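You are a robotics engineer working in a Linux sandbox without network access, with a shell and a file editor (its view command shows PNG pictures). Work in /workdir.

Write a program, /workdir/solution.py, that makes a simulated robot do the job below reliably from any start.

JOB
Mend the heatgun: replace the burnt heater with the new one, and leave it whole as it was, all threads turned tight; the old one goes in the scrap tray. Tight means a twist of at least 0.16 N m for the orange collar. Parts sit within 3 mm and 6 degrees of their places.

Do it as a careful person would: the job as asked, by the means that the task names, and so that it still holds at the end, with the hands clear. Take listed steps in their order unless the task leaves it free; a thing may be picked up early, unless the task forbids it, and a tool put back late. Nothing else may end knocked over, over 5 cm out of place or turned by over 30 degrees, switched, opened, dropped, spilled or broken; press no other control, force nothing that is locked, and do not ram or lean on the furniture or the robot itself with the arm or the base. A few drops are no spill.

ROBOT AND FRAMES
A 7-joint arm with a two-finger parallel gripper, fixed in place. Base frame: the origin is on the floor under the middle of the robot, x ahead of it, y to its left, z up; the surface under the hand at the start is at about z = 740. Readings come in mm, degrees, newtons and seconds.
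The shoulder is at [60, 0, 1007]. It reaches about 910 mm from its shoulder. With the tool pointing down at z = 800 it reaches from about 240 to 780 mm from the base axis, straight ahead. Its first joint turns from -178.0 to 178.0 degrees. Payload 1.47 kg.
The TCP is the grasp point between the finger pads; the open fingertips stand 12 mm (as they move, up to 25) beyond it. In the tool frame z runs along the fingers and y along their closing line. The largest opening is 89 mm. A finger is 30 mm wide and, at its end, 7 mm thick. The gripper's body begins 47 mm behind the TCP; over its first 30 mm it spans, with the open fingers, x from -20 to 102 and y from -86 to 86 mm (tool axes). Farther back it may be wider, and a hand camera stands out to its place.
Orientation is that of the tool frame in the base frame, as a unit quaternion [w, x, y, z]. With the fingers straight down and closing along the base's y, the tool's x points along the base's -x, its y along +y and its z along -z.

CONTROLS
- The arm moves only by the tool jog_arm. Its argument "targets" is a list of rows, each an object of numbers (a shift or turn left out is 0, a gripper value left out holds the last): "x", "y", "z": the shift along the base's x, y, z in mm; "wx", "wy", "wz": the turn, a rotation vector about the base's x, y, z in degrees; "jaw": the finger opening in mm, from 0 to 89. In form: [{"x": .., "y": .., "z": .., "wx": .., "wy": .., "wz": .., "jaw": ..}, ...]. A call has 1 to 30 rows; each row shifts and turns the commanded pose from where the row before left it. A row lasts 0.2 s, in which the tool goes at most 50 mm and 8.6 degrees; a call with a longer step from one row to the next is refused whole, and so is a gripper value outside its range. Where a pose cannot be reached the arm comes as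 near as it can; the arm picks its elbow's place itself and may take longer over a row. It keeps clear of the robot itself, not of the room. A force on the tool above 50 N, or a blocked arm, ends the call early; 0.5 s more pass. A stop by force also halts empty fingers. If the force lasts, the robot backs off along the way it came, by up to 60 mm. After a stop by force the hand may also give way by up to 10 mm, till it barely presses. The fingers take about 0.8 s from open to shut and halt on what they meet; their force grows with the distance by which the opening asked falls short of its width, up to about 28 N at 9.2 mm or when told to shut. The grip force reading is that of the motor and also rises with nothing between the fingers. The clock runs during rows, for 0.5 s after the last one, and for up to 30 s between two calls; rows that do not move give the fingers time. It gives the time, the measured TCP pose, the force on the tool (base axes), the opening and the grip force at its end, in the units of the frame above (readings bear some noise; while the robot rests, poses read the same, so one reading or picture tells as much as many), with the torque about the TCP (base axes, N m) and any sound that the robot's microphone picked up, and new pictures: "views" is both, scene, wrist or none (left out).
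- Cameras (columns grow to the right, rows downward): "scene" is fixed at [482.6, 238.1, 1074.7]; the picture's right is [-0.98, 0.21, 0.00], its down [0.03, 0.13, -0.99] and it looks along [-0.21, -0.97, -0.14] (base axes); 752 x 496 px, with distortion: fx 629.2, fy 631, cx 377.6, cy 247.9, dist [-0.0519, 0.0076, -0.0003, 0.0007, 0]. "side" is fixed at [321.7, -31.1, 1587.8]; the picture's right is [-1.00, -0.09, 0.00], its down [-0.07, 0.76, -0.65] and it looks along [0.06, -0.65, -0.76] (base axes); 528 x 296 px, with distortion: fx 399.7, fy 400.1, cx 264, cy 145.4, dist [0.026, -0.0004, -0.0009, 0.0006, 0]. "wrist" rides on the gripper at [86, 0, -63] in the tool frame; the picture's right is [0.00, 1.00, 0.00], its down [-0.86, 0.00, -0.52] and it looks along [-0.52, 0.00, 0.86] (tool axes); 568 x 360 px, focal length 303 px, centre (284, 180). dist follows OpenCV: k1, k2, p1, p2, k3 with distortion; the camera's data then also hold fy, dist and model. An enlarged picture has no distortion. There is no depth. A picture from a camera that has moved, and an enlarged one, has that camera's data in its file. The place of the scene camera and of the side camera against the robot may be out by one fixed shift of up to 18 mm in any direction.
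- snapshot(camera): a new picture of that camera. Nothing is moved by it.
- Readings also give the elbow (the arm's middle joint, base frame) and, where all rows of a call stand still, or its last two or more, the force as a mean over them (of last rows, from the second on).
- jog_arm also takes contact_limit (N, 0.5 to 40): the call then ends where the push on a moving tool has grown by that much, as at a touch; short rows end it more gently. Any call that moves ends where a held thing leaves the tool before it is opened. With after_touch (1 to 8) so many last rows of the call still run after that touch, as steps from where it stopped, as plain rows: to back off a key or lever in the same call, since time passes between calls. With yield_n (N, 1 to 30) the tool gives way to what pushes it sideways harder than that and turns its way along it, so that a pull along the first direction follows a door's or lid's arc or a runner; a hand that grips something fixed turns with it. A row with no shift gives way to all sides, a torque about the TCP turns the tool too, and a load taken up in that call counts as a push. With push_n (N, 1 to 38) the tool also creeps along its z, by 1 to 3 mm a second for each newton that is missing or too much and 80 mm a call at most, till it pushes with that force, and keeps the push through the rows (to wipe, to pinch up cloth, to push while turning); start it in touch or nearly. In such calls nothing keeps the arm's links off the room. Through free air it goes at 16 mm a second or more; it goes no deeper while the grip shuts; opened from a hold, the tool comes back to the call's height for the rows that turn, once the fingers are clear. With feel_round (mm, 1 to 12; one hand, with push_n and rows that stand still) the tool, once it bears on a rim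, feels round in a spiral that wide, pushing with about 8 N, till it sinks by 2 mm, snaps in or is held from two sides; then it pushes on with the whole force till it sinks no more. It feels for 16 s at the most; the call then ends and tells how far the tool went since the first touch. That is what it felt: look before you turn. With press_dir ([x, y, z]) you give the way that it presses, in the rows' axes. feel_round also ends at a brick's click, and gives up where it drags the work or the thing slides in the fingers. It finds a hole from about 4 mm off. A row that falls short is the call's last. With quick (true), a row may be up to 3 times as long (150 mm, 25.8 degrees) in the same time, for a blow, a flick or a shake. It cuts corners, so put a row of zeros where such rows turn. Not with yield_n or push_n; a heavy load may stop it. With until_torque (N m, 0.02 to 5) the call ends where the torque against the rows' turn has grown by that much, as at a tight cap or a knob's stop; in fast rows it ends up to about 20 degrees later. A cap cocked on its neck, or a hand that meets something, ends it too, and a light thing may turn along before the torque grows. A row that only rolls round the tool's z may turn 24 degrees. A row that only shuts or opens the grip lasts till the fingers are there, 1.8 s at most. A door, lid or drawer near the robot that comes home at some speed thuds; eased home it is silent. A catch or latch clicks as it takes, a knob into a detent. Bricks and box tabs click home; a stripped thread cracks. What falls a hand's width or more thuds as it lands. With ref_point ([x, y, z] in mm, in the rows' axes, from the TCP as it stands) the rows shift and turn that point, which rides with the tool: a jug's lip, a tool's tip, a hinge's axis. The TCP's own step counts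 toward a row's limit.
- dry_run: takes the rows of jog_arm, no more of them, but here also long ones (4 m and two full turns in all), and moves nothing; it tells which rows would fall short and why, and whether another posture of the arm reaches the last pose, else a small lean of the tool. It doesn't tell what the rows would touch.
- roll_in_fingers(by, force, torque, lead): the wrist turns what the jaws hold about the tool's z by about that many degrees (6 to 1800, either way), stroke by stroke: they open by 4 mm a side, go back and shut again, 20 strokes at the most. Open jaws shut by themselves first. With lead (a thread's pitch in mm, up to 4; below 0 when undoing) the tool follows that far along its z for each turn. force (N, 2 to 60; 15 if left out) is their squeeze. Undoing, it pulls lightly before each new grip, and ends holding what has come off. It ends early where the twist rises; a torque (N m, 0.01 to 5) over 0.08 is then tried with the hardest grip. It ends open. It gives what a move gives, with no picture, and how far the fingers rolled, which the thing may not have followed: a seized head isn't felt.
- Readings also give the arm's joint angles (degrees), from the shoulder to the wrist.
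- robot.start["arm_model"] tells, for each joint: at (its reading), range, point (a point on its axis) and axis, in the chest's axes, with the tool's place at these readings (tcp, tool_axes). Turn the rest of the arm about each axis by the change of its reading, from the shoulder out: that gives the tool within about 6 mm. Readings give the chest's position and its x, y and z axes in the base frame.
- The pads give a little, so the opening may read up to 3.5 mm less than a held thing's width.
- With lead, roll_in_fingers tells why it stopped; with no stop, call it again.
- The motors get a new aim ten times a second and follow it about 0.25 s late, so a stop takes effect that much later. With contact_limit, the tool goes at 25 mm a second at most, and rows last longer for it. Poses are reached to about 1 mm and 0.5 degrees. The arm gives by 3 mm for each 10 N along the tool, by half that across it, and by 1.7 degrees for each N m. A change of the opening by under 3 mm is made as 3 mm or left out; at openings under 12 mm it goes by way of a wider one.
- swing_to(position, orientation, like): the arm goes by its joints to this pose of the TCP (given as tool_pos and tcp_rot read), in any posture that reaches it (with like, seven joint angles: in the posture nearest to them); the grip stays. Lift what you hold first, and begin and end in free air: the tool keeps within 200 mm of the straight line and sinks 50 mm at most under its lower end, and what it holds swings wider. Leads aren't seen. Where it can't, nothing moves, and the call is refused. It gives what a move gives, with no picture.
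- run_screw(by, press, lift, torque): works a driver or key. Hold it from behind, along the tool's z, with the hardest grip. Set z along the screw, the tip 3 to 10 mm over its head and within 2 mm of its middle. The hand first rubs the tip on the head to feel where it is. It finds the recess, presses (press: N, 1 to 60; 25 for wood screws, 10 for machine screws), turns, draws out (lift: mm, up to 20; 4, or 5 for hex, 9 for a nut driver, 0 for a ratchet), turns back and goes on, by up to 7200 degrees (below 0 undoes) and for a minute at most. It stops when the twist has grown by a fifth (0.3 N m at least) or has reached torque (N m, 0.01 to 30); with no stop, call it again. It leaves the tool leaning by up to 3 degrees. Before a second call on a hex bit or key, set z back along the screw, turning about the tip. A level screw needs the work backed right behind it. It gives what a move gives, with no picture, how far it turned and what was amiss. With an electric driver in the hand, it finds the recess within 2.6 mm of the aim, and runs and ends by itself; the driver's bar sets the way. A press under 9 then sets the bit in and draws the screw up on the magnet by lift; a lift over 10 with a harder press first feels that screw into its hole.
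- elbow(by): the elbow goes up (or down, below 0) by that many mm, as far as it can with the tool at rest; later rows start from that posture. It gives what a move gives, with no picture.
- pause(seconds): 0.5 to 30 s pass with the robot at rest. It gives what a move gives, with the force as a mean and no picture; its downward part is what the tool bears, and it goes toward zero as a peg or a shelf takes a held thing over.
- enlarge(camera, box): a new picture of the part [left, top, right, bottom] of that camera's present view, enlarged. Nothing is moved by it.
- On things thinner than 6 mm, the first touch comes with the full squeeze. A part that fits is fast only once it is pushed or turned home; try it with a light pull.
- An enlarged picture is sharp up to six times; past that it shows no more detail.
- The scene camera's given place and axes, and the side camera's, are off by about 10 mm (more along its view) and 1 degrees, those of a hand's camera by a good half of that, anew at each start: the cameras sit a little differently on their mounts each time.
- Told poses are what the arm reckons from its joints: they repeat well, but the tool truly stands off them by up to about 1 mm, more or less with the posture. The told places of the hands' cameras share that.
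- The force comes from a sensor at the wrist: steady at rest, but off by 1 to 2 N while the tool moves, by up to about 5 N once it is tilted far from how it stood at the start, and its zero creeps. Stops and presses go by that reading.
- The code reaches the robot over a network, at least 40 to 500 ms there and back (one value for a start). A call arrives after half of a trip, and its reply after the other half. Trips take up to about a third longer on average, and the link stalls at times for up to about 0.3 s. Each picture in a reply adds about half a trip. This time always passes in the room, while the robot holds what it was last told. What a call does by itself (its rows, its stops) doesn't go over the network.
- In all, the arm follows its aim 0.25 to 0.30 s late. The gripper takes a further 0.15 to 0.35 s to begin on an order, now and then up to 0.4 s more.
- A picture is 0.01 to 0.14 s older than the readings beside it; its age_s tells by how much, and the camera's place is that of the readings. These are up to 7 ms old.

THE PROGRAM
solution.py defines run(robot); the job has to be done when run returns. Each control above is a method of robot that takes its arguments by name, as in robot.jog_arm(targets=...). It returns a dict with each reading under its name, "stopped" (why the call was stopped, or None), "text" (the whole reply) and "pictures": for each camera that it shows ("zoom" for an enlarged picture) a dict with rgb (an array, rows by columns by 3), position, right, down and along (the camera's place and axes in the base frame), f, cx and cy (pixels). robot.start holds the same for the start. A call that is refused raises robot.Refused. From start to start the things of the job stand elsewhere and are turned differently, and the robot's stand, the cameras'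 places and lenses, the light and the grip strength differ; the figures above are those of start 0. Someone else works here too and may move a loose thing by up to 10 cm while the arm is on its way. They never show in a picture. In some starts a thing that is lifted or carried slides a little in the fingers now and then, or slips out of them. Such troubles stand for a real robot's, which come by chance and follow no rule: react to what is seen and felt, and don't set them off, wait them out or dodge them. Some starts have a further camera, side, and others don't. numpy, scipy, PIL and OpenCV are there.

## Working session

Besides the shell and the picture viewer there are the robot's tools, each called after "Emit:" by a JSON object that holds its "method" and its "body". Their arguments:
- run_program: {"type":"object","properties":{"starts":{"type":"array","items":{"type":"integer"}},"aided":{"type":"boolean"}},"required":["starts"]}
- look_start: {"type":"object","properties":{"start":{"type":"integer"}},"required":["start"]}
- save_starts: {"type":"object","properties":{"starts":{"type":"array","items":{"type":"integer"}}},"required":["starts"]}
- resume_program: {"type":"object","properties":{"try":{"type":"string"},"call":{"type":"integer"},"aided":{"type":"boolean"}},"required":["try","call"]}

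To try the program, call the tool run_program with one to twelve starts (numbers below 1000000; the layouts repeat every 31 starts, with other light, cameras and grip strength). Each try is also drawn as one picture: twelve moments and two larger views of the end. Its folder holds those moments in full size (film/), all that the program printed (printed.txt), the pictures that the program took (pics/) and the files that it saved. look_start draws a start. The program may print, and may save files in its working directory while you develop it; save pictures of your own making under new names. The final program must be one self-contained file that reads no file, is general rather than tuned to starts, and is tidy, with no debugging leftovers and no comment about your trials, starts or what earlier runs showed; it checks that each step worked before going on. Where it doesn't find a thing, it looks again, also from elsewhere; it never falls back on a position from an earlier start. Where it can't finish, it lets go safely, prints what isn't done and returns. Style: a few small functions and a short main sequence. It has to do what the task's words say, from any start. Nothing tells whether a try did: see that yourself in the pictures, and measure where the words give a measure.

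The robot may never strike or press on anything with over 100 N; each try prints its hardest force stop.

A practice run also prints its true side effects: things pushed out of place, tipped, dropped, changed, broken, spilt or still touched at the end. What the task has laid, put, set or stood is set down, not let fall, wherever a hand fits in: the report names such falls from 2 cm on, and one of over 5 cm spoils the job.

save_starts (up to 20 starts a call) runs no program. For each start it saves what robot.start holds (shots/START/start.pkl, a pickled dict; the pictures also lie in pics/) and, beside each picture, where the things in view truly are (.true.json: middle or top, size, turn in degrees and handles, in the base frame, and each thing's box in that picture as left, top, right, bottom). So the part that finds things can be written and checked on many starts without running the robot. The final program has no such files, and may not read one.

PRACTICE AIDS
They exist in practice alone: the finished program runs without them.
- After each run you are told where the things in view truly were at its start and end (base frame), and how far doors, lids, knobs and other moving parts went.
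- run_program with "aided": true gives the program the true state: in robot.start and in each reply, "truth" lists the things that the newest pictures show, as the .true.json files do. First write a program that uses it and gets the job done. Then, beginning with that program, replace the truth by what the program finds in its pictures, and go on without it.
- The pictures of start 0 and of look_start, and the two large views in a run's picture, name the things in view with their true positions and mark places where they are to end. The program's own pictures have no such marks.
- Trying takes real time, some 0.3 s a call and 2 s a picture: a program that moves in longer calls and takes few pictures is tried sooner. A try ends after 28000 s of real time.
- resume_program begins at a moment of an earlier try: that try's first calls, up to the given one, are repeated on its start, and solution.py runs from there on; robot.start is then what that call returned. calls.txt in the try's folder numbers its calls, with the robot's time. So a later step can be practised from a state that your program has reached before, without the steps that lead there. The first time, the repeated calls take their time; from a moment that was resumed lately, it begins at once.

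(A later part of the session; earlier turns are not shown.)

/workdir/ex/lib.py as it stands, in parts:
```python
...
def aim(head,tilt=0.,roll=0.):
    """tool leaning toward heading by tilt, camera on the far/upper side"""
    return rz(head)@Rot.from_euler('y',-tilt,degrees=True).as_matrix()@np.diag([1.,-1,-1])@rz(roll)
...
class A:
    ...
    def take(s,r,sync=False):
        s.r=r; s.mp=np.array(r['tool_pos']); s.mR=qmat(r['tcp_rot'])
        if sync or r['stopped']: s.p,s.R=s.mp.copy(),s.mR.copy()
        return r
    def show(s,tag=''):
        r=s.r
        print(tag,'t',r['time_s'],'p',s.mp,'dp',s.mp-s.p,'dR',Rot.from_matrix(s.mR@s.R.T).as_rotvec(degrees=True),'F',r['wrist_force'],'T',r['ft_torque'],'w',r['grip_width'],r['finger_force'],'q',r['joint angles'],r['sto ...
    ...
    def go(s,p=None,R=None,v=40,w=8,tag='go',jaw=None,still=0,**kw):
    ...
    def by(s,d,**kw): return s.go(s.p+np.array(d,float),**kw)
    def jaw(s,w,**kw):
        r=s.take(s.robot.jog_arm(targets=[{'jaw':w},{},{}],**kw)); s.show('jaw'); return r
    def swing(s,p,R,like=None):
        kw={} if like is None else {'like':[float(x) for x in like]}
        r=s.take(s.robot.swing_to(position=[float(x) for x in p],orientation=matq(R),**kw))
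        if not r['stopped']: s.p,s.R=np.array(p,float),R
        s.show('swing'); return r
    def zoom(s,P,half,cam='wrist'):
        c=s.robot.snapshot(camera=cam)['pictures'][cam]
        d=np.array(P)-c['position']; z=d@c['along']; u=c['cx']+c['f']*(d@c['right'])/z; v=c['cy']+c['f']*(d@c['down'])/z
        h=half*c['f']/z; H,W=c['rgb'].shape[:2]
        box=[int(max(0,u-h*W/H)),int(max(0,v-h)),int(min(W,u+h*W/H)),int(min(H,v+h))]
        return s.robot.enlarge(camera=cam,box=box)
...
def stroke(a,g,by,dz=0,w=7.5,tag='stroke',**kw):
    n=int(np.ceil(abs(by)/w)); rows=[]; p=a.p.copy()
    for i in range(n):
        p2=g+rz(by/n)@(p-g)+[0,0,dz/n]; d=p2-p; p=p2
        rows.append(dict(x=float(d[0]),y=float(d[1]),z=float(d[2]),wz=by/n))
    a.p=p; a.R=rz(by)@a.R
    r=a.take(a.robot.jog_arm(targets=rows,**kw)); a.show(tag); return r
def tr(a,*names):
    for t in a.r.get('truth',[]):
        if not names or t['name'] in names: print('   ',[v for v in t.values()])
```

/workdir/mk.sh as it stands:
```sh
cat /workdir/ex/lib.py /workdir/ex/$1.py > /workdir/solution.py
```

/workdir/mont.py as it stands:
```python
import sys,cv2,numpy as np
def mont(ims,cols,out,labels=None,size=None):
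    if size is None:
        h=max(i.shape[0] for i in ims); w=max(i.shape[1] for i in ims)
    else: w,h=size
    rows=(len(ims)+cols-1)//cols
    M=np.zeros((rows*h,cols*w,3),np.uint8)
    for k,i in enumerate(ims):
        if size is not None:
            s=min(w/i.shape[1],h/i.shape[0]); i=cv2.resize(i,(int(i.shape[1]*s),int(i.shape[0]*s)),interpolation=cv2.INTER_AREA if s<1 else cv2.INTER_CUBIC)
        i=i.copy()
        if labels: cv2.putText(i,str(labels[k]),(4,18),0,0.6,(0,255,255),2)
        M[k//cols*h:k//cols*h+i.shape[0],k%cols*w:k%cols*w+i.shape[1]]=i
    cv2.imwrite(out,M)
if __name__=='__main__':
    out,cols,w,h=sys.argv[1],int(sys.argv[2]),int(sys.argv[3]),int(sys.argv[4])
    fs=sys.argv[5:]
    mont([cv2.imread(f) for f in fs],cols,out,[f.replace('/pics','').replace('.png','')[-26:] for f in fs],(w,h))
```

View /workdir/v/a.png

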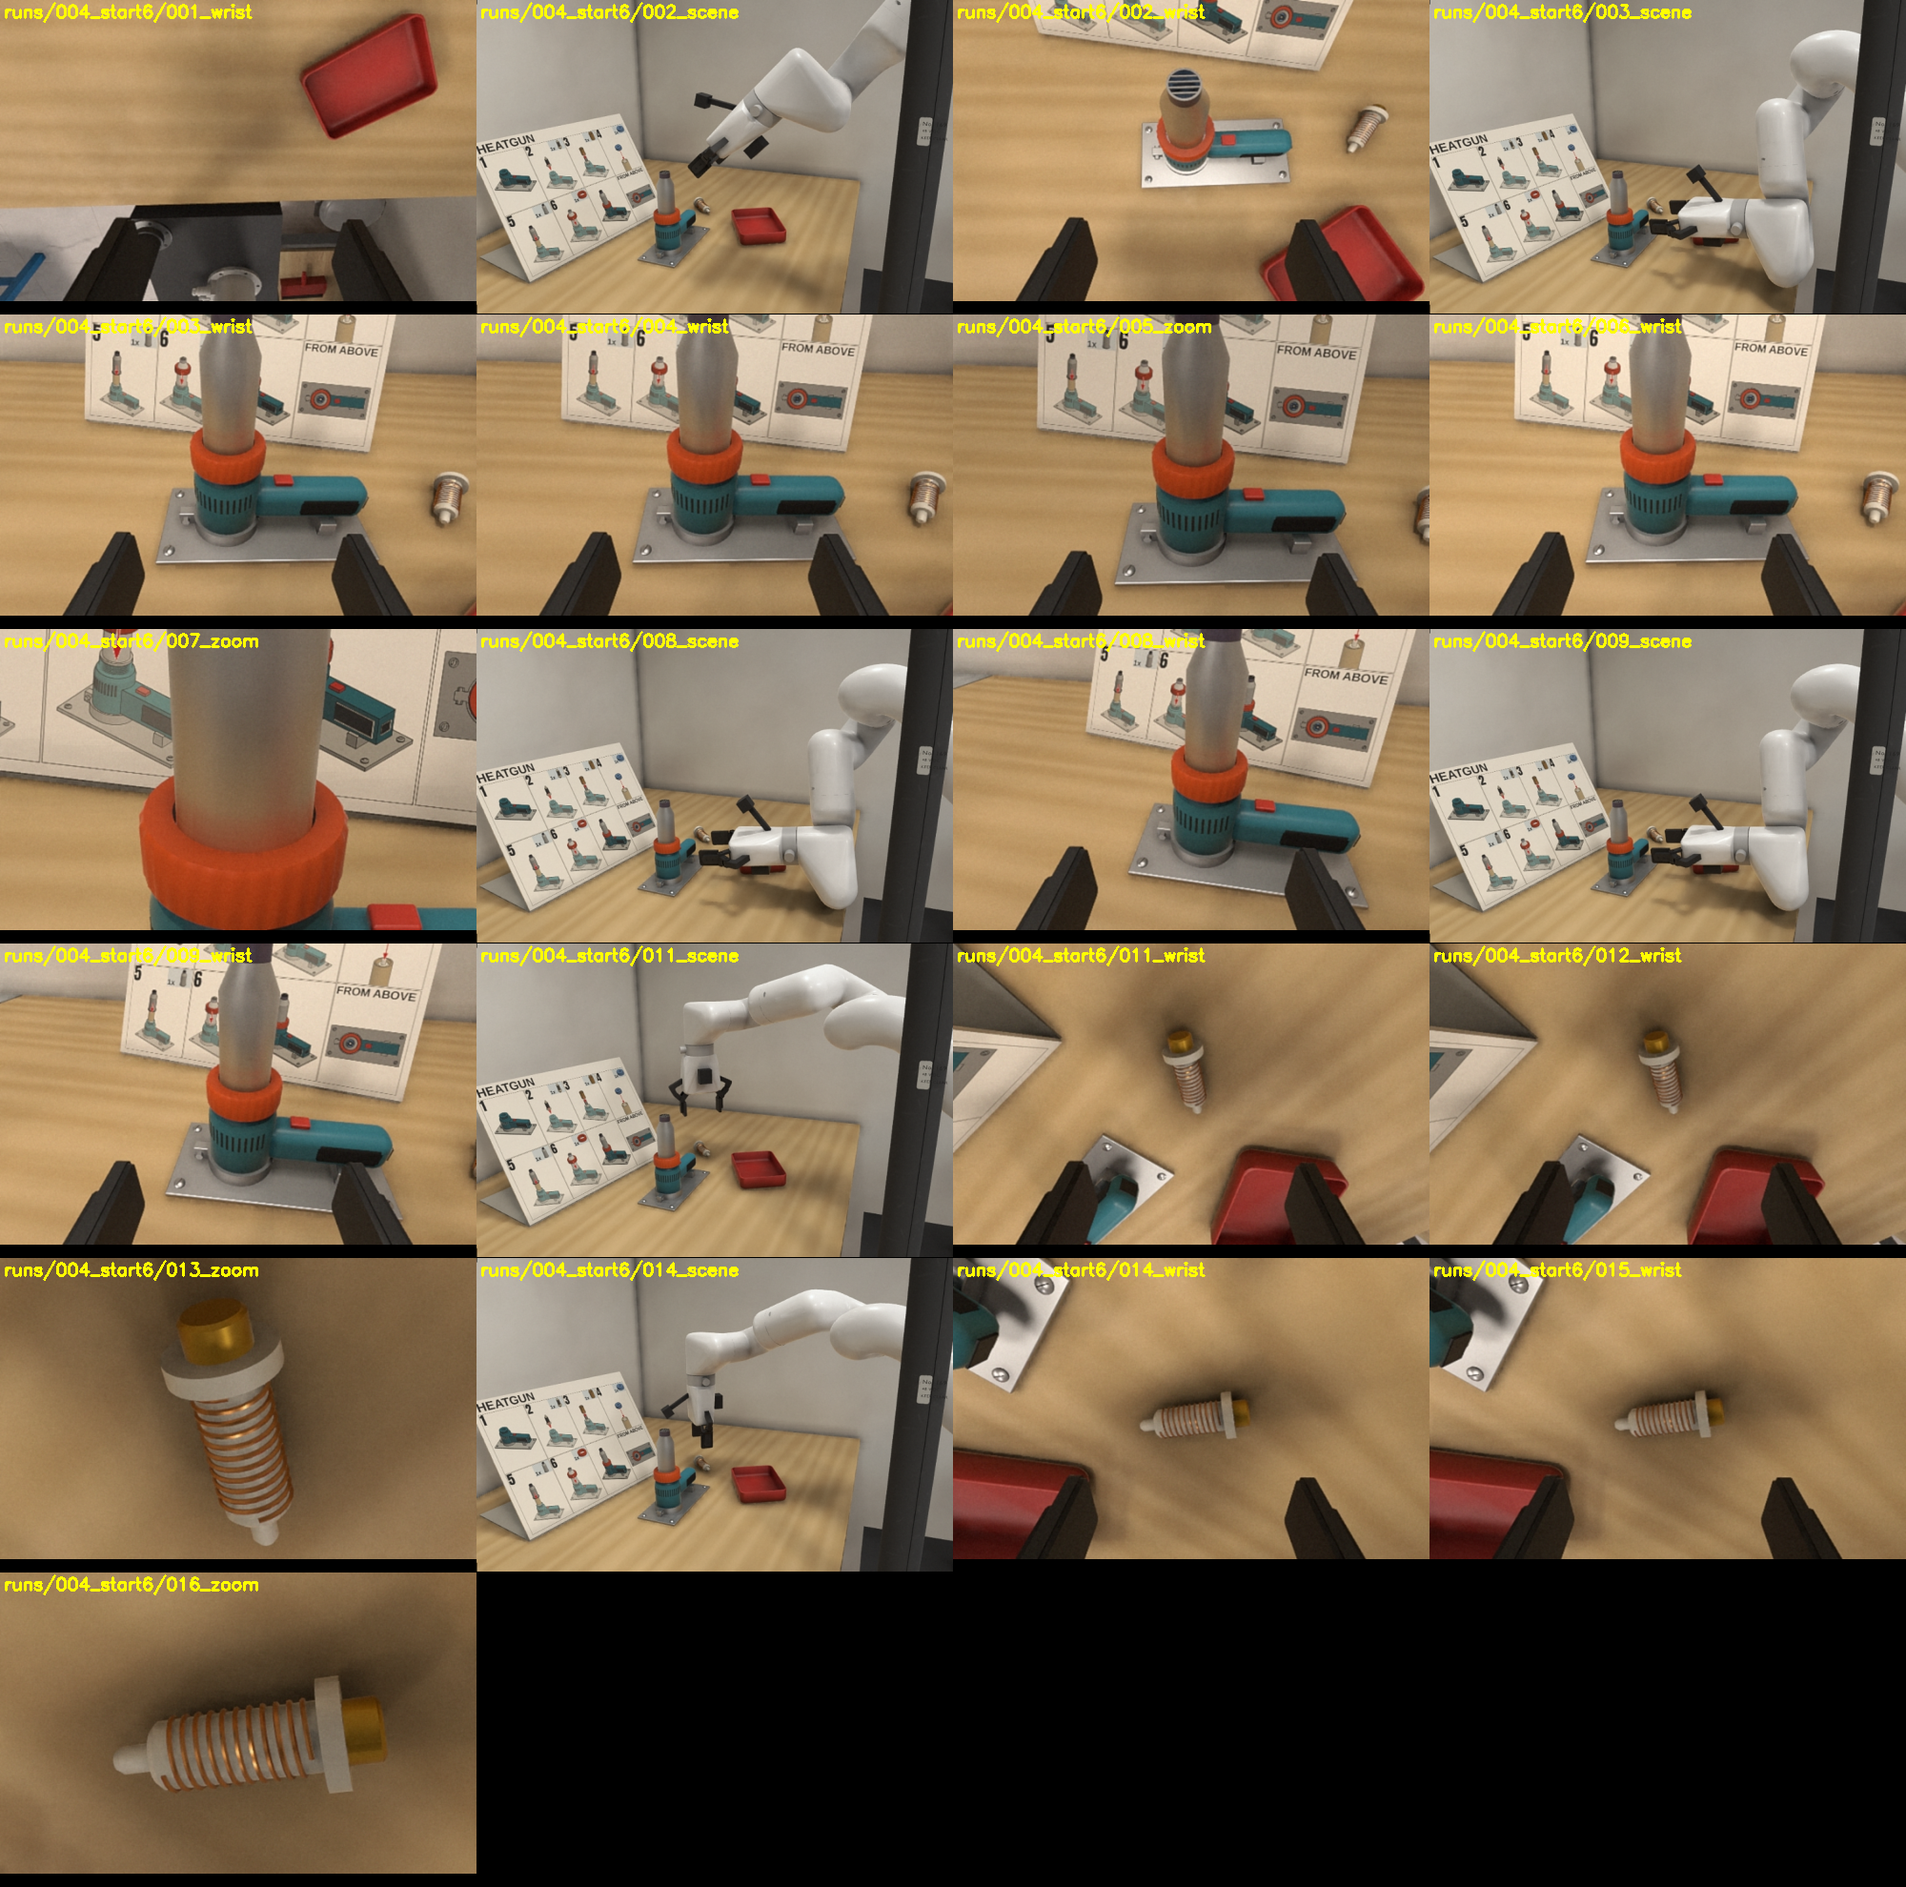

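```bash
cd /workdir; cat >> ex/lib.py <<'E'
def sync(a): a.p,a.R=a.mp.copy(),a.mR.copy()
E
cat > ex/e3.py <<'E'
def run(robot):
    a=A(robot)
    g=np.array([90,628,829.])
    head=np.degrees(np.arctan2(g[1],g[0]-60))
    a.go(g+[0,-150,200],aim(head))
    for k in range(6): a.by([0,0,.4],tag='up.4')
    for k in range(3): a.jaw(60); a.jaw(75)
    for k in range(6): a.by([0,0,.4],tag='up.4'); a.jaw(60+k%2*10)
    R=aim(head,70); z=R[:,2]
    a.swing(g-90*z+[0,0,80],R,[head,20,0,130,0,-50,0])
    a.go(g-90*z+[0,0,4],R,jaw=72)
    a.go(g-8*z+[0,0,4],v=15,views='both')
    a.zoom(g,80,'scene')
    stroke(a,g,-45,tag='back')
    for k in range(13):
        a.jaw(0)
        if k==0:
            for j in range(6): stroke(a,g,2,0,w=2.5)
            stroke(a,g,78,.4)
        else: stroke(a,g,90,.5)
        a.jaw(72)
        stroke(a,g,-90,tag='back')
    stroke(a,g,45)
    a.go(g-90*z+[0,0,80],R,views='both')
    tr(a)
E
sh mk.sh e3
```

```text
(no output)
```

Emit:
{"method": "run_program", "body": {"starts": [6], "aided": true}}

```text
start 6: the program ran to its end; ended at 179 s after 91 calls; force stops 0; side effects: none; picture: runs/006_start6/film.png
truly, at the start (base frame, mm): steel barrel middle [90.0, 628.0, 878.0], turned 0.0 degrees; heater middle [330.0, 649.0, 753.0], turned -129.0 degrees; orange collar middle [90.0, 628.0, 829.0], turned 0.0 degrees; gun scrap top [259.0, 471.0, 744.0], turned 29.0 degrees
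truly, at the end (base frame, mm): steel barrel middle [89.0, 629.0, 878.0], turned 1.0 degrees; heater middle [330.0, 649.0, 753.0], turned -129.0 degrees; orange collar middle [90.0, 628.0, 835.0], turned 91.0 degrees; gun scrap top [259.0, 471.0, 744.0], turned 29.0 degrees; scrap tray middle [259.0, 471.0, 755.0], turned 29.0 degrees; leaflet middle [99.0, 878.0, 873.0], turned -11.0 degrees
155.3 p [ 84.4 622.5 835.3] dp [-0.04 -0.44 -5.84] dR [ 0.04  0.18 -0.11] F [1.5, 0.0, -0.9] T [0.08, -0.01, 0.14] w 71.6 0.0 q [86.4, 66.3, 35.3, 88.2, 61.4, -83.4, -41.6]  
jaw t 157.1 p [ 84.1 622.6 835.6] dp [-0.34 -0.34 -5.54] dR [ 0.1   0.21 -0.2 ] F [1.7, 0.3, -0.6] T [0.04, 0.03, 0.14] w 57.6 27.8 q [86.4, 66.3, 35.3, 88.1, 61.5, -83.5, -41.7]  
stroke t 160.1 p [ 95.9 622.1 836. ] dp [ 0.84 -0.34 -5.64] dR [ 0.17 -0.12 -0.09] F [0.9, -3.4, 2.5] T [-0.05, -0.12, -0.24] w 57.6 27.9 q [40.1, 64.0, 30.5, 90.5, -104.6, -43.0, 34.3]  
jaw t 161.9 p [ 94.2 622.2 836. ] dp [-0.86 -0.24 -5.64] dR [ 0.18  0.05 -0.19] F [0.1, -2.3, 1.5] T [-0.05, -0.13, -0.21] w 71.6 0.1 q [40.1, 64.0, 30.6, 90.7, -104.4, -42.9, 34.2]  
back t 165.0 p [ 84.6 622.5 835.4] dp [ 0.16 -0.44 -6.24] dR [-0.15 -0.13  0.13] F [2.0, 0.6, -0.8] T [0.04, 0.01, 0.12] w 71.6 0.1 q [86.2, 66.3, 35.4, 88.3, 61.2, -83.5, -42.1]  
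jaw t 167.2 p [ 83.7 622.4 835.2] dp [-0.74 -0.54 -6.44] dR [-0.17 -0.07  0.1 ] F [1.6, 0.8, -0.3] T [-0.01, 0.04, 0.06] w 57.6 27.7 q [86.3, 66.4, 35.4, 88.3, 61.2, -83.5, -42.1]  
stroke t 170.3 p [ 95.8 622.1 835.2] dp [ 0.74 -0.34 -6.94] dR [ 0.17 -0.12 -0.09] F [1.0, -2.3, 0.9] T [-0.05, -0.13, -0.19] w 57.6 28.0 q [39.9, 64.4, 31.0, 90.2, -105.2, -42.8, 34.5]  
jaw t 172.0 p [ 94.3 622.4 835.7] dp [-0.76 -0.04 -6.44] dR [ 0.11 -0.1  -0.18] F [0.0, -2.0, 1.2] T [-0.02, -0.12, -0.2] w 71.6 0.1 q [39.8, 64.3, 31.2, 90.6, -104.9, -42.5, 34.3]  
back t 175.0 p [ 85.1 622.7 835.7] dp [ 0.66 -0.24 -6.44] dR [0.12 0.32 0.12] F [1.9, 0.0, -0.5] T [0.04, 0.05, 0.19] w 71.6 0.1 q [86.0, 66.2, 35.5, 88.6, 61.0, -83.3, -41.5]  
stroke t 176.8 p [ 88.5 620.3 835.3] dp [-1.14 -0.19 -6.84] dR [ 0.12 -0.08  0.01] F [1.0, -1.1, 0.9] T [-0.07, 0.06, 0.15] w 71.6 0.1 q [61.3, 50.1, 30.8, 127.9, 3.8, -63.5, -25.1]  
go t 178.4 p [ 86. 543. 933.] dp [ 0.04 -0.52 -6.78] dR [0.12 0.06 0.11] F [1.0, -0.8, 0.9] T [-0.1, 0.06, 0.14] w 71.6 0.0 q [52.3, 23.5, 38.6, 149.9, 6.9, -59.8, -16.6]  
    ['steel barrel', [89.0, 629.0, 878.0], [44.0, 44.0, 100.0], 1.0, 0, [828.0, 928.0]]
    ['heater', [330.0, 649.0, 753.0], [31.0, 31.0, 75.0], -129.0, 96, [734.0, 772.0]]
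    ['orange collar', [90.0, 628.0, 835.0], [58.0, 58.0, 19.0], 91.0, 0, [825.0, 844.0]]
    ['gun scrap', [259.0, 471.0, 744.0], [144.0, 104.0], 29.0]
    ['scrap tray', [259.0, 471.0, 755.0], [150.0, 110.0, 30.0], 29.0, 0, [740.0, 770.0]]
    ['leaflet', [99.0, 878.0, 873.0], [420.0, 193.0, 265.0], -11.0, 0, [740.0, 1005.0]]
```

```bash
cd /workdir; R=$(ls -d runs/* | tail -1); cut -c1-210 $R/printed.txt | head -58; ls $R/pics/*.png; python3 mont.py v/a.png 3 660 435 $(ls $R/pics/*.png | tail -n +4)
```

```text
go t 3.2 p [  90.2  477.8 1028.8] dp [ 0.2 -0.2 -0.2] dR [-0.   -0.16 -0.26] F [-0.5, 0.0, 0.2] T [0.02, -0.06, 0.0] w 88.8 0.0 q [97.0, 0.0, -10.6, 106.8, -0.2, 73.3, -0.5]  
up.4 t 4.0 p [  90.3  477.4 1030.2] dp [ 0.3 -0.6  0.8] dR [ 0.    0.   -0.18] F [-0.2, -0.5, -0.2] T [0.07, -0.02, 0.0] w 88.8 0.1 q [97.0, -0.2, -10.6, 106.7, -0.1, 73.4, -0.7]  
up.4 t 4.8 p [  90.3  477.3 1030. ] dp [ 0.3 -0.7  0.2] dR [ 0.    0.   -0.18] F [-0.3, -0.3, -0.1] T [0.06, -0.05, 0.0] w 88.8 0.1 q [97.0, -0.1, -10.6, 106.7, -0.1, 73.4, -0.7]  
up.4 t 5.7 p [  90.3  477.3 1030. ] dp [ 0.3 -0.7 -0.2] dR [ 0.    0.   -0.18] F [-0.2, -0.4, -0.2] T [0.06, -0.03, 0.0] w 88.8 0.1 q [97.0, -0.1, -10.6, 106.7, -0.1, 73.4, -0.7]  
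up.4 t 6.5 p [  90.2  477.3 1031.1] dp [ 0.2 -0.7  0.5] dR [ 0.    0.   -0.18] F [-0.2, -0.4, -0.3] T [0.06, -0.03, 0.0] w 88.8 0.0 q [97.0, -0.2, -10.5, 106.6, -0.1, 73.6, -0.7]  
up.4 t 7.3 p [  90.2  477.2 1031. ] dp [ 0.2 -0.8 -0. ] dR [ 0.    0.   -0.18] F [-0.2, -0.4, -0.4] T [0.06, -0.03, -0.01] w 88.8 0.0 q [97.0, -0.2, -10.5, 106.6, -0.1, 73.6, -0.7]  
up.4 t 8.1 p [  90.1  477.2 1031.9] dp [ 0.1 -0.8  0.5] dR [ 0.    0.   -0.18] F [-0.4, -0.3, -0.3] T [0.05, -0.06, -0.01] w 88.8 0.1 q [96.9, -0.2, -10.5, 106.4, -0.1, 73.7, -0.7]  
jaw t 10.0 p [  90.1  477.3 1031.9] dp [ 0.1 -0.7  0.5] dR [ 0.    0.   -0.18] F [-0.3, -0.2, -0.3] T [0.03, -0.05, -0.01] w 60.0 0.0 q [96.9, -0.2, -10.5, 106.4, -0.1, 73.7, -0.7]  
jaw t 11.6 p [  90.1  477.3 1031.9] dp [ 0.1 -0.7  0.5] dR [ 0.    0.   -0.18] F [-0.4, -0.3, -0.4] T [0.04, -0.06, -0.01] w 74.8 0.1 q [96.9, -0.2, -10.5, 106.4, -0.1, 73.7, -0.7]  
jaw t 13.2 p [  90.1  477.3 1031.9] dp [ 0.1 -0.7  0.5] dR [ 0.    0.   -0.18] F [-0.3, -0.3, -0.3] T [0.04, -0.05, -0.01] w 60.0 0.0 q [96.9, -0.2, -10.5, 106.4, -0.1, 73.7, -0.7]  
jaw t 14.8 p [  90.1  477.3 1031.9] dp [ 0.1 -0.7  0.5] dR [ 0.    0.   -0.18] F [-0.2, -0.4, -0.4] T [0.06, -0.03, -0.01] w 74.8 0.1 q [96.9, -0.2, -10.5, 106.4, -0.1, 73.7, -0.7]  
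jaw t 16.4 p [  90.1  477.3 1031.9] dp [ 0.1 -0.7  0.5] dR [ 0.    0.   -0.18] F [-0.1, -0.4, -0.4] T [0.06, -0.02, -0.01] w 60.0 0.1 q [96.9, -0.2, -10.5, 106.4, -0.1, 73.7, -0.7]  
jaw t 18.1 p [  90.1  477.3 1031.9] dp [ 0.1 -0.7  0.5] dR [ 0.    0.   -0.18] F [-0.2, -0.3, -0.4] T [0.05, -0.04, -0.01] w 74.8 0.0 q [96.9, -0.2, -10.5, 106.4, -0.1, 73.7, -0.7]  
up.4 t 18.9 p [  90.1  477.3 1031.9] dp [ 0.1 -0.7  0.1] dR [ 0.    0.   -0.18] F [-0.3, -0.4, -0.3] T [0.06, -0.04, -0.01] w 74.8 0.1 q [96.9, -0.2, -10.5, 106.4, -0.1, 73.7, -0.7]  
jaw t 20.5 p [  90.1  477.3 1031.9] dp [ 0.1 -0.7  0.1] dR [ 0.    0.   -0.18] F [-0.3, -0.3, -0.4] T [0.04, -0.05, -0.01] w 60.0 0.2 q [96.9, -0.2, -10.5, 106.4, -0.1, 73.7, -0.7]  
up.4 t 21.4 p [  90.1  477.3 1031.9] dp [ 0.1 -0.7 -0.3] dR [ 0.    0.   -0.18] F [-0.2, -0.3, -0.4] T [0.05, -0.03, -0.01] w 60.0 0.1 q [96.9, -0.2, -10.5, 106.4, -0.1, 73.7, -0.7]  
jaw t 23.0 p [  90.1  477.5 1033.2] dp [ 0.1 -0.5  1. ] dR [ 0.    0.   -0.18] F [-0.1, -0.4, -0.2] T [0.07, -0.02, -0.01] w 70.0 0.0 q [96.9, -0.2, -10.5, 106.3, -0.1, 73.9, -0.7]  
up.4 t 23.8 p [  90.1  477.5 1033.2] dp [ 0.1 -0.5  0.6] dR [ 0.    0.   -0.18] F [-0.1, -0.5, -0.2] T [0.08, -0.02, -0.01] w 70.0 0.1 q [96.9, -0.2, -10.5, 106.3, -0.1, 73.9, -0.7]  
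jaw t 25.2 p [  90.1  477.5 1033.2] dp [ 0.1 -0.5  0.6] dR [ 0.    0.   -0.18] F [0.0, -0.4, -0.1] T [0.06, 0.0, -0.01] w 60.0 0.0 q [96.9, -0.2, -10.5, 106.3, -0.1, 73.9, -0.7]  
up.4 t 26.0 p [  90.1  477.5 1033.2] dp [ 0.1 -0.5  0.2] dR [ 0.    0.   -0.18] F [0.0, -0.4, -0.2] T [0.07, 0.0, 0.0] w 60.0 0.1 q [96.9, -0.2, -10.5, 106.3, -0.1, 73.9, -0.7]  
jaw t 28.1 p [  90.1  477.5 1033.2] dp [ 0.1 -0.5  0.2] dR [ 0.    0.   -0.18] F [-0.2, -0.4, 0.0] T [0.07, -0.03, 0.0] w 70.0 0.1 q [96.9, -0.2, -10.5, 106.3, -0.1, 73.9, -0.7]  
up.4 t 28.9 p [  90.1  477.  1034.1] dp [ 0.1 -1.   0.7] dR [ 0.    0.   -0.18] F [-0.3, -0.5, -0.1] T [0.08, -0.05, -0.01] w 70.0 0.1 q [96.9, -0.2, -10.5, 106.1, -0.1, 74.0, -0.7]  
jaw t 30.5 p [  90.1  477.  1034.1] dp [ 0.1 -1.   0.7] dR [ 0.    0.   -0.18] F [-0.2, -0.4, -0.1] T [0.07, -0.03, -0.01] w 60.0 0.1 q [96.9, -0.2, -10.5, 106.1, -0.1, 74.0, -0.7]  
up.4 t 31.3 p [  90.1  477.  1034.1] dp [ 0.1 -1.   0.3] dR [ 0.    0.   -0.18] F [-0.1, -0.5, -0.1] T [0.08, -0.02, 0.0] w 60.0 0.0 q [96.9, -0.2, -10.5, 106.1, -0.1, 74.0, -0.7]  
jaw t 33.0 p [  90.1  477.  1034.1] dp [ 0.1 -1.   0.3] dR [ 0.    0.   -0.18] F [-0.2, -0.3, 0.0] T [0.05, -0.04, -0.01] w 70.0 0.0 q [96.9, -0.2, -10.5, 106.1, -0.1, 74.0, -0.7]  
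swing t 36.4 p [ 85.4 543.3 939.9] dp [-0.56 -0.22  0.12] dR [-0.17 -0.    0.06] F [0.9, -0.8, 0.7] T [-0.06, 0.05, 0.13] w 70.0 0.0 q [72.2, 17.8, 16.6, 150.4, 2.9, -57.4, -6.0]  
go t 37.9 p [ 85.5 543.3 863.4] dp [-0.46 -0.22 -0.38] dR [ 0.19 -0.14 -0.03] F [0.7, -0.4, 0.9] T [-0.11, 0.05, 0.1] w 72.8 0.0 q [73.5, 35.7, 15.0, 145.5, 1.8, -70.5, -9.4]  
go t 39.7 p [ 89.4 620.5 835.2] dp [-0.24  0.01 -0.54] dR [ 0.19 -0.14 -0.03] F [0.9, -0.9, 0.2] T [0.0, 0.04, 0.13] w 72.8 0.0 q [75.1, 45.9, 14.4, 128.0, 1.8, -63.2, -11.3]  
back t 42.0 p [ 85.  623.1 836.5] dp [0.56 0.16 0.76] dR [-0.11 -0.05  0.01] F [1.9, 0.2, -0.4] T [0.02, 0.06, 0.15] w 72.8 0.0 q [98.2, 60.4, 17.8, 90.0, 72.5, -72.9, -36.1]  
jaw t 44.1 p [ 84.2 622.5 835.8] dp [-0.24 -0.44  0.06] dR [-0.2   0.02  0.12] F [1.7, 0.4, -0.4] T [0.02, 0.04, 0.13] w 57.6 27.4 q [98.3, 60.4, 17.8, 90.0, 72.4, -72.9, -36.1]  
stroke t 45.0 p [ 84.3 622.3 835.8] dp [-0.32 -0.45  0.06] dR [-0.12 -0.03 -0.48] F [1.1, 1.4, 1.9] T [-0.01, 0.04, -0.12] w 57.6 27.6 q [97.9, 59.5, 17.7, 92.3, 70.9, -72.3, -34.8]  
stroke t 45.8 p [ 84.5 622.1 835.8] dp [-0.3  -0.47  0.06] dR [-0.05 -0.13 -0.36] F [1.5, 0.6, 3.2] T [-0.12, 0.12, -0.16] w 57.6 28.0 q [97.3, 58.1, 17.5, 95.6, 68.3, -71.4, -33.0]  
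stroke t 46.6 p [ 84.6 622.1 836. ] dp [-0.4  -0.29  0.26] dR [-0.1  -0.1  -0.56] F [0.7, 2.0, 3.3] T [-0.11, 0.16, -0.18] w 57.6 27.8 q [96.8, 57.1, 17.4, 98.0, 66.3, -70.7, -31.7]  
stroke t 47.4 p [ 84.9 621.9 836. ] dp [-0.29 -0.32  0.26] dR [-0.1  -0.13 -0.57] F [0.6, 1.3, 3.0] T [-0.05, 0.06, -0.11] w 57.6 27.9 q [96.1, 55.8, 17.2, 101.0, 63.6, -69.9, -29.9]  
stroke t 48.2 p [ 85.1 621.8 836. ] dp [-0.3  -0.25  0.26] dR [-0.1  -0.15 -0.57] F [0.8, 1.4, 2.7] T [-0.05, 0.08, -0.12] w 57.6 28.1 q [95.5, 54.8, 17.0, 103.6, 61.0, -69.3, -28.4]  
stroke t 49.1 p [ 85.3 621.6 836.1] dp [-0.31 -0.3   0.36] dR [-0.08 -0.06 -0.64] F [0.4, 1.3, 3.0] T [-0.04, 0.08, -0.04] w 57.6 28.1 q [94.7, 53.8, 16.9, 106.0, 58.4, -68.7, -27.0]  
stroke t 52.0 p [ 95.8 622.  836.3] dp [ 0.74 -0.44  0.16] dR [ 0.08 -0.18 -0.21] F [1.7, -0.2, 4.6] T [-0.01, -0.17, -0.2] w 57.6 27.3 q [52.9, 59.2, 13.1, 91.5, -90.5, -54.2, 31.3]  
jaw t 54.5 p [ 95.8 622.  836.3] dp [ 0.74 -0.44  0.16] dR [ 0.08 -0.18 -0.21] F [0.0, -2.2, 1.1] T [-0.01, -0.1, -0.2] w 72.0 0.1 q [52.9, 59.2, 13.1, 91.5, -90.5, -54.2, 31.3]  
back t 57.5 p [ 84.3 622.6 835.8] dp [-0.14 -0.34 -0.34] dR [ 0.15  0.16 -0.02] F [1.7, 0.2, -0.7] T [0.06, 0.0, 0.13] w 72.0 0.1 q [95.3, 61.5, 21.9, 89.6, 70.0, -75.4, -36.8]  
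jaw t 59.6 p [ 83.8 622.5 835.7] dp [-0.64 -0.44 -0.44] dR [ 0.16  0.13 -0.07] F [1.6, 0.3, -0.6] T [0.05, 0.01, 0.12] w 57.6 27.9 q [95.4, 61.5, 21.9, 89.6, 70.0, -75.5, -36.8]  
stroke t 62.6 p [ 95.9 621.8 836.3] dp [ 0.84 -0.64 -0.34] dR [-0.07  0.05 -0.33] F [1.8, -3.7, 3.6] T [-0.05, -0.16, -0.2] w 57.6 27.9 q [50.8, 59.8, 15.8, 91.3, -92.5, -52.6, 31.9]  
jaw t 64.3 p [ 94.5 622.6 835.3] dp [-0.56  0.16 -1.34] dR [-0.07  0.05 -0.33] F [-0.2, -2.2, 1.2] T [-0.01, -0.13, -0.23] w 72.0 0.1 q [50.9, 59.9, 15.9, 91.3, -92.4, -52.5, 31.7]  
back t 67.3 p [ 83.7 622.5 834.4] dp [-0.74 -0.44 -2.24] dR [-0.22 -0.02 -0.08] F [2.1, 1.0, -0.4] T [-0.01, 0.04, 0.09] w 72.0 0.1 q [93.9, 62.4, 24.1, 89.0, 68.8, -76.8, -38.0]  
jaw t 69.5 p [ 84.  622.7 835.5] dp [-0.44 -0.24 -1.14] dR [-0.1  -0.14 -0.16] F [1.6, 0.6, -0.4] T [0.0, 0.03, 0.07] w 57.6 27.2 q [93.9, 62.4, 24.2, 89.0, 68.9, -76.9, -38.1]  
stroke t 72.5 p [ 95.9 622.  835.8] dp [ 0.84 -0.44 -1.34] dR [ 0.08 -0.18 -0.21] F [1.6, -3.1, 1.8] T [-0.01, -0.16, -0.23] w 57.6 28.0 q [48.4, 60.4, 19.0, 91.3, -94.6, -50.5, 31.6]  
jaw t 74.1 p [ 94.5 622.7 835.7] dp [-0.56  0.26 -1.44] dR [ 0.08 -0.18 -0.21] F [-0.4, -1.9, 0.9] T [0.0, -0.1, -0.23] w 72.0 0.1 q [48.5, 60.4, 19.1, 91.4, -94.5, -50.4, 31.5]  
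back t 77.3 p [ 83.9 622.8 835.5] dp [-0.54 -0.14 -1.64] dR [-0.25  0.07 -0.06] F [1.1, 0.3, -0.6] T [0.03, -0.01, 0.07] w 72.0 0.1 q [92.0, 63.0, 26.8, 89.0, 67.1, -78.3, -38.9]  
jaw t 79.1 p [ 83.9 622.5 835.9] dp [-0.54 -0.44 -1.24] dR [-0.2  -0.08 -0.05] F [1.5, 0.4, -0.5] T [0.03, 0.01, 0.08] w 57.6 28.1 q [92.0, 63.0, 26.9, 89.0, 67.2, -78.3, -38.9]  
stroke t 82.1 p [ 95.9 621.9 836.2] dp [ 0.84 -0.54 -1.44] dR [ 0.11 -0.1  -0.18] F [1.7, -3.6, 3.8] T [-0.03, -0.16, -0.25] w 57.6 27.5 q [45.2, 61.5, 23.4, 91.2, -98.0, -47.6, 32.3]  
jaw t 83.7 p [ 94.3 622.5 835.4] dp [-0.76  0.06 -2.24] dR [-0.01 -0.15 -0.15] F [-0.3, -1.9, 1.5] T [-0.06, -0.16, -0.21] w 72.0 0.0 q [45.4, 61.6, 23.3, 91.1, -98.0, -47.6, 32.4]  
back t 86.8 p [ 84.2 622.5 835.1] dp [-0.24 -0.44 -2.54] dR [0.09 0.23 0.24] F [1.2, 0.1, -1.4] T [0.1, -0.06, 0.1] w 72.0 0.2 q [89.3, 64.1, 30.4, 89.4, 64.3, -80.3, -39.4]  
jaw t 88.6 p [ 83.9 622.6 835.5] dp [-0.54 -0.34 -2.14] dR [0.16 0.23 0.1 ] F [1.6, 0.7, -0.4] T [0.01, 0.03, 0.08] w 57.6 28.0 q [89.5, 64.2, 30.4, 88.9, 64.5, -80.5, -39.6]  
stroke t 91.7 p [ 96.  622.1 835.9] dp [ 0.94 -0.34 -2.24] dR [-0.05  0.15 -0.16] F [1.3, 0.3, 1.2] T [-0.01, -0.09, -0.16] w 57.6 27.7 q [41.2, 63.5, 29.0, 90.5, -103.3, -44.1, 34.3]  
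jaw t 93.3 p [ 94.8 622.  835.9] dp [-0.26 -0.44 -2.24] dR [-0.05  0.15 -0.16] F [0.0, -1.9, 1.2] T [-0.04, -0.12, -0.17] w 72.0 0.0 q [41.1, 63.5, 29.2, 90.7, -103.1, -43.9, 34.0]  
back t 96.4 p [ 83.8 623.  836.5] dp [-0.64  0.06 -1.64] dR [-0.02 -0.01  0.07] F [1.6, 0.4, -0.5] T [0.02, 0.03, 0.11] w 72.0 0.0 q [86.5, 66.2, 35.2, 88.1, 61.5, -83.3, -41.9]  
jaw t 98.5 p [ 84.1 622.6 836.1] dp [-0.34 -0.34 -2.04] dR [-0.11 -0.05  0.01] F [1.6, 0.3, -0.6] T [0.03, 0.01, 0.1] w 57.6 27.6 q [86.5, 66.2, 35.1, 88.3, 61.4, -83.3, -41.9]  
stroke t 101.5 p [ 96.1 622.2 836.2] dp [ 1.04 -0.24 -2.44] dR [ 0.01  0.12 -0.07] F [1.2, -1.8, 3.8] T [-0.03, -0.11, -0.21] w 57.6 27.9 q [39.5, 64.6, 31.5, 90.1, -105.8, -42.5, 35.2]  
jaw t 103.2 p [ 94.5 622.5 835.2] dp [-0.56  0.06 -3.44] dR [ 0.01  0.12 -0.07] F [-0.1, -1.9, 1.2] T [-0.04, -0.12, -0.19] w 72.0 0.1 q [39.5, 64.7, 31.6, 90.2, -105.6, -42.4, 34.8]  
runs/006_start6/pics/000_scene.png
runs/006_start6/pics/000_side.png
runs/006_start6/pics/000_wrist.png
runs/006_start6/pics/034_scene.png
runs/006_start6/pics/034_wrist.png
runs/006_start6/pics/035_scene.png
runs/006_start6/pics/036_zoom.png
runs/006_start6/pics/115_scene.png
runs/006_start6/pics/115_wrist.png
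```

View /workdir/v/a.png

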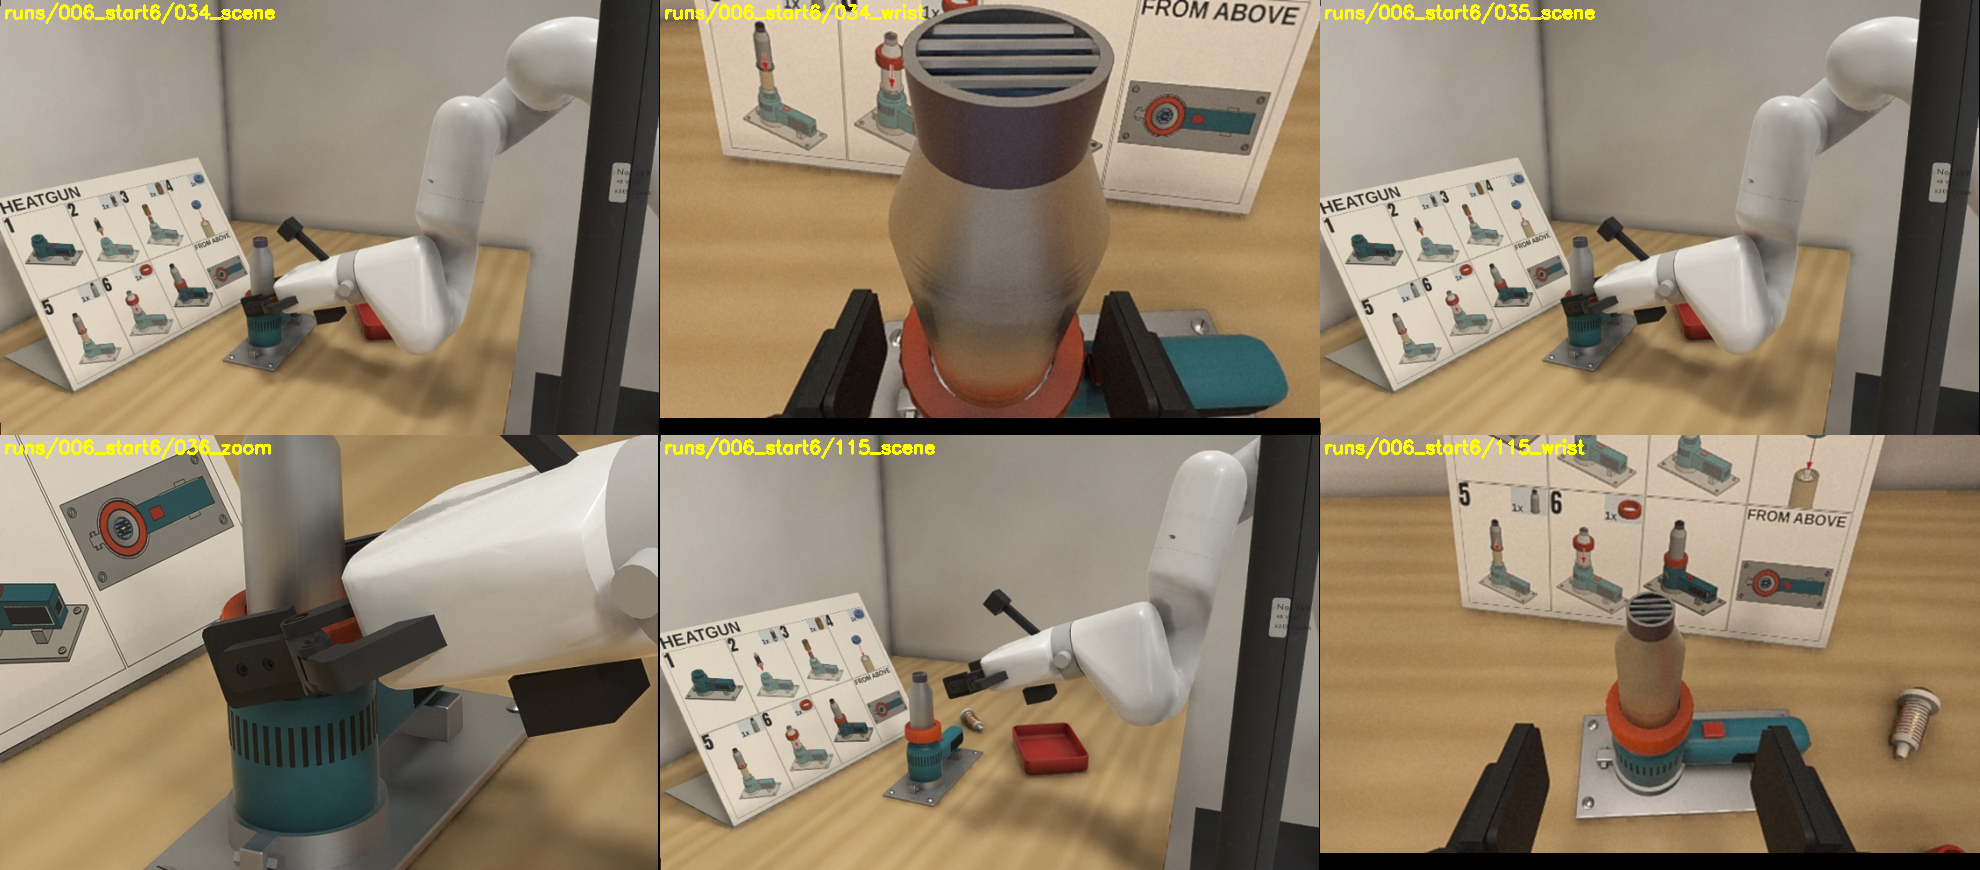

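```bash
cd /workdir; tail -3 runs/006_start6/calls.txt; cat > ex/e4.py <<'E'
def run(robot):
    a=A(robot)
    g=np.array([90,628,0.])
    head=np.degrees(np.arctan2(g[1],g[0]-60))
    def drift(d):
        for i in range(2):
            a.p=a.p+[0,0,30*d]; a.take(robot.jog_arm(targets=[{'z':d}]*30)); a.show('drift %s'%d)
    drift(.04); sync(a); drift(.14); sync(a)
    R=aim(head)
    a.swing(g+[0,-30,1000],R,[head,30,0,70,0,80,0])
    a.go(g+[0,0,960],jaw=55,views='wrist')
    a.go(g+[0,0,893],v=15,contact_limit=8,views='both')
    a.jaw(0)
    a.by([0,0,5],v=1); tr(a)
    a.by([0,0,15],v=3,views='both'); tr(a)
    a.by([0,0,90],v=10,views='both'); tr(a)
    a.zoom(g+[0,0,880],90,'scene')
    a.by([-220,-120,0],v=30,still=3,views='wrist')
    a.go([a.p[0],a.p[1],893-88+15],v=20)
    a.by([0,0,-25],v=2,contact_limit=4,views='both'); tr(a)
    a.jaw(55)
    a.by([0,0,100],views='both'); tr(a)
    a.go(g+[0,-50,980])
    a.swing(g+[0,-90,900],aim(head,70),[head,20,0,130,0,-50,0])
    a.zoom(g+[0,0,860],60); tr(a)
    a.zoom(g+[0,0,860],60,'scene')
    a.swing(g+[0,-10,960],R,[head,30,0,70,0,80,0])
    a.zoom(g+[0,0,880],40); tr(a)
E
sh mk.sh e4
```

```text
89 175.0 s jog_arm
90 176.8 s jog_arm
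91 178.4 s jog_arm
```

Emit:
{"method": "resume_program", "body": {"try": "006_start6", "call": 91, "aided": true}}

```text
start 6: the program ran to its end; ended at 243 s after 27 calls; force stops 0; side effects: none; picture: runs/007_start6/film.png
truly, at the start (base frame, mm): steel barrel middle [90.0, 628.0, 878.0], turned 0.0 degrees; heater middle [330.0, 649.0, 753.0], turned -129.0 degrees; orange collar middle [90.0, 628.0, 829.0], turned 0.0 degrees; gun scrap top [259.0, 471.0, 744.0], turned 29.0 degrees
truly, at the end (base frame, mm): brown sleeve middle [90.0, 636.0, 864.0], turned 2.0 degrees; blue spacer middle [90.0, 644.0, 894.0], turned 33.0 degrees; steel barrel middle [-129.0, 509.0, 790.0], turned 1.0 degrees; heater middle [330.0, 649.0, 753.0], turned -129.0 degrees; orange collar middle [-130.0, 509.0, 749.0], turned 91.0 degrees; burnt heater middle [90.0, 636.0, 861.0], turned 0.0 degrees; gun scrap top [259.0, 471.0, 744.0], turned 29.0 degrees; leaflet middle [99.0, 878.0, 873.0], turned -11.0 degrees; scrap tray middle [259.0, 471.0, 755.0], turned 29.0 degrees
[734.0, 772.0]]
    ['orange collar', [-130.0, 509.0, 749.0], [58.0, 58.0, 19.0], 91.0, 0, [740.0, 759.0]]
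    ['burnt heater', [90.0, 628.0, 856.0], [31.0, 31.0, 75.0], 0.0, 0, [818.0, 893.0]]
    ['gun scrap', [259.0, 471.0, 744.0], [144.0, 104.0], 29.0]
    ['scrap tray', [259.0, 471.0, 755.0], [150.0, 110.0, 30.0], 29.0, 0, [740.0, 770.0]]
    ['leaflet', [99.0, 878.0, 873.0], [420.0, 193.0, 265.0], -11.0, 0, [740.0, 1005.0]]
go t 235.1 p [ 89.5 578.  980. ] dp [-0.5  0.   0. ] dR [-0.08  0.08  0.  ] F [0.2, -0.8, 0.1] T [0.13, 0.04, 0.0] w 54.8 0.1 q [84.7, 20.7, 2.8, 87.9, -0.9, 71.2, 0.4]  
swing t 238.6 p [ 90.4 537.9 900.5] dp [ 0.4 -0.1  0.5] dR [ 0.01 -0.09 -0.1 ] F [0.8, -0.8, 0.4] T [-0.03, 0.05, 0.12] w 54.8 0.0 q [70.2, 26.9, 17.6, 149.4, 1.7, -65.2, -8.5]  
    ['brown sleeve', [91.0, 628.0, 859.0], [31.0, 31.0, 50.0], 2.0, 1, [834.0, 884.0]]
    ['blue spacer', [92.0, 629.0, 890.0], [31.0, 31.0, 11.0], 32.0, 1, [884.0, 895.0]]
    ['steel barrel', [-129.0, 509.0, 790.0], [44.0, 44.0, 100.0], 1.0, 0, [740.0, 840.0]]
    ['heater', [330.0, 649.0, 753.0], [31.0, 31.0, 75.0], -129.0, 96, [734.0, 772.0]]
    ['orange collar', [-130.0, 509.0, 749.0], [58.0, 58.0, 19.0], 91.0, 0, [740.0, 759.0]]
    ['burnt heater', [90.0, 628.0, 856.0], [31.0, 31.0, 75.0], 0.0, 1, [818.0, 893.0]]
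    ['gun scrap', [259.0, 471.0, 744.0], [144.0, 104.0], 29.0]
    ['scrap tray', [259.0, 471.0, 755.0], [150.0, 110.0, 30.0], 29.0, 0, [740.0, 770.0]]
    ['leaflet', [99.0, 878.0, 873.0], [420.0, 193.0, 265.0], -11.0, 0, [740.0, 1005.0]]
swing t 242.7 p [ 89.7 617.8 960.4] dp [-0.3 -0.2  0.4] dR [ 0.08 -0.24 -0.02] F [-0.5, -0.1, -0.8] T [0.01, -0.07, 0.0] w 54.8 0.0 q [84.4, 30.0, 4.1, 77.3, -2.3, 72.7, 1.3]  
    ['brown sleeve', [90.0, 636.0, 864.0], [31.0, 31.0, 50.0], 2.0, 13, [836.0, 892.0]]
    ['blue spacer', [90.0, 645.0, 894.0], [31.0, 31.0, 11.0], 33.0, 13, [883.0, 904.0]]
    ['steel barrel', [-129.0, 509.0, 790.0], [44.0, 44.0, 100.0], 1.0, 0, [740.0, 840.0]]
    ['heater', [330.0, 649.0, 753.0], [31.0, 31.0, 75.0], -129.0, 96, [734.0, 772.0]]
    ['orange collar', [-130.0, 509.0, 749.0], [58.0, 58.0, 19.0], 91.0, 0, [740.0, 759.0]]
    ['burnt heater', [90.0, 636.0, 861.0], [31.0, 31.0, 75.0], 0.0, 13, [820.0, 901.0]]
    ['gun scrap', [259.0, 471.0, 744.0], [144.0, 104.0], 29.0]
    ['leaflet', [99.0, 878.0, 873.0], [420.0, 193.0, 265.0], -11.0, 0, [740.0, 1005.0]]
    ['scrap tray', [259.0, 471.0, 755.0], [150.0, 110.0, 30.0], 29.0, 0, [740.0, 770.0]]
```

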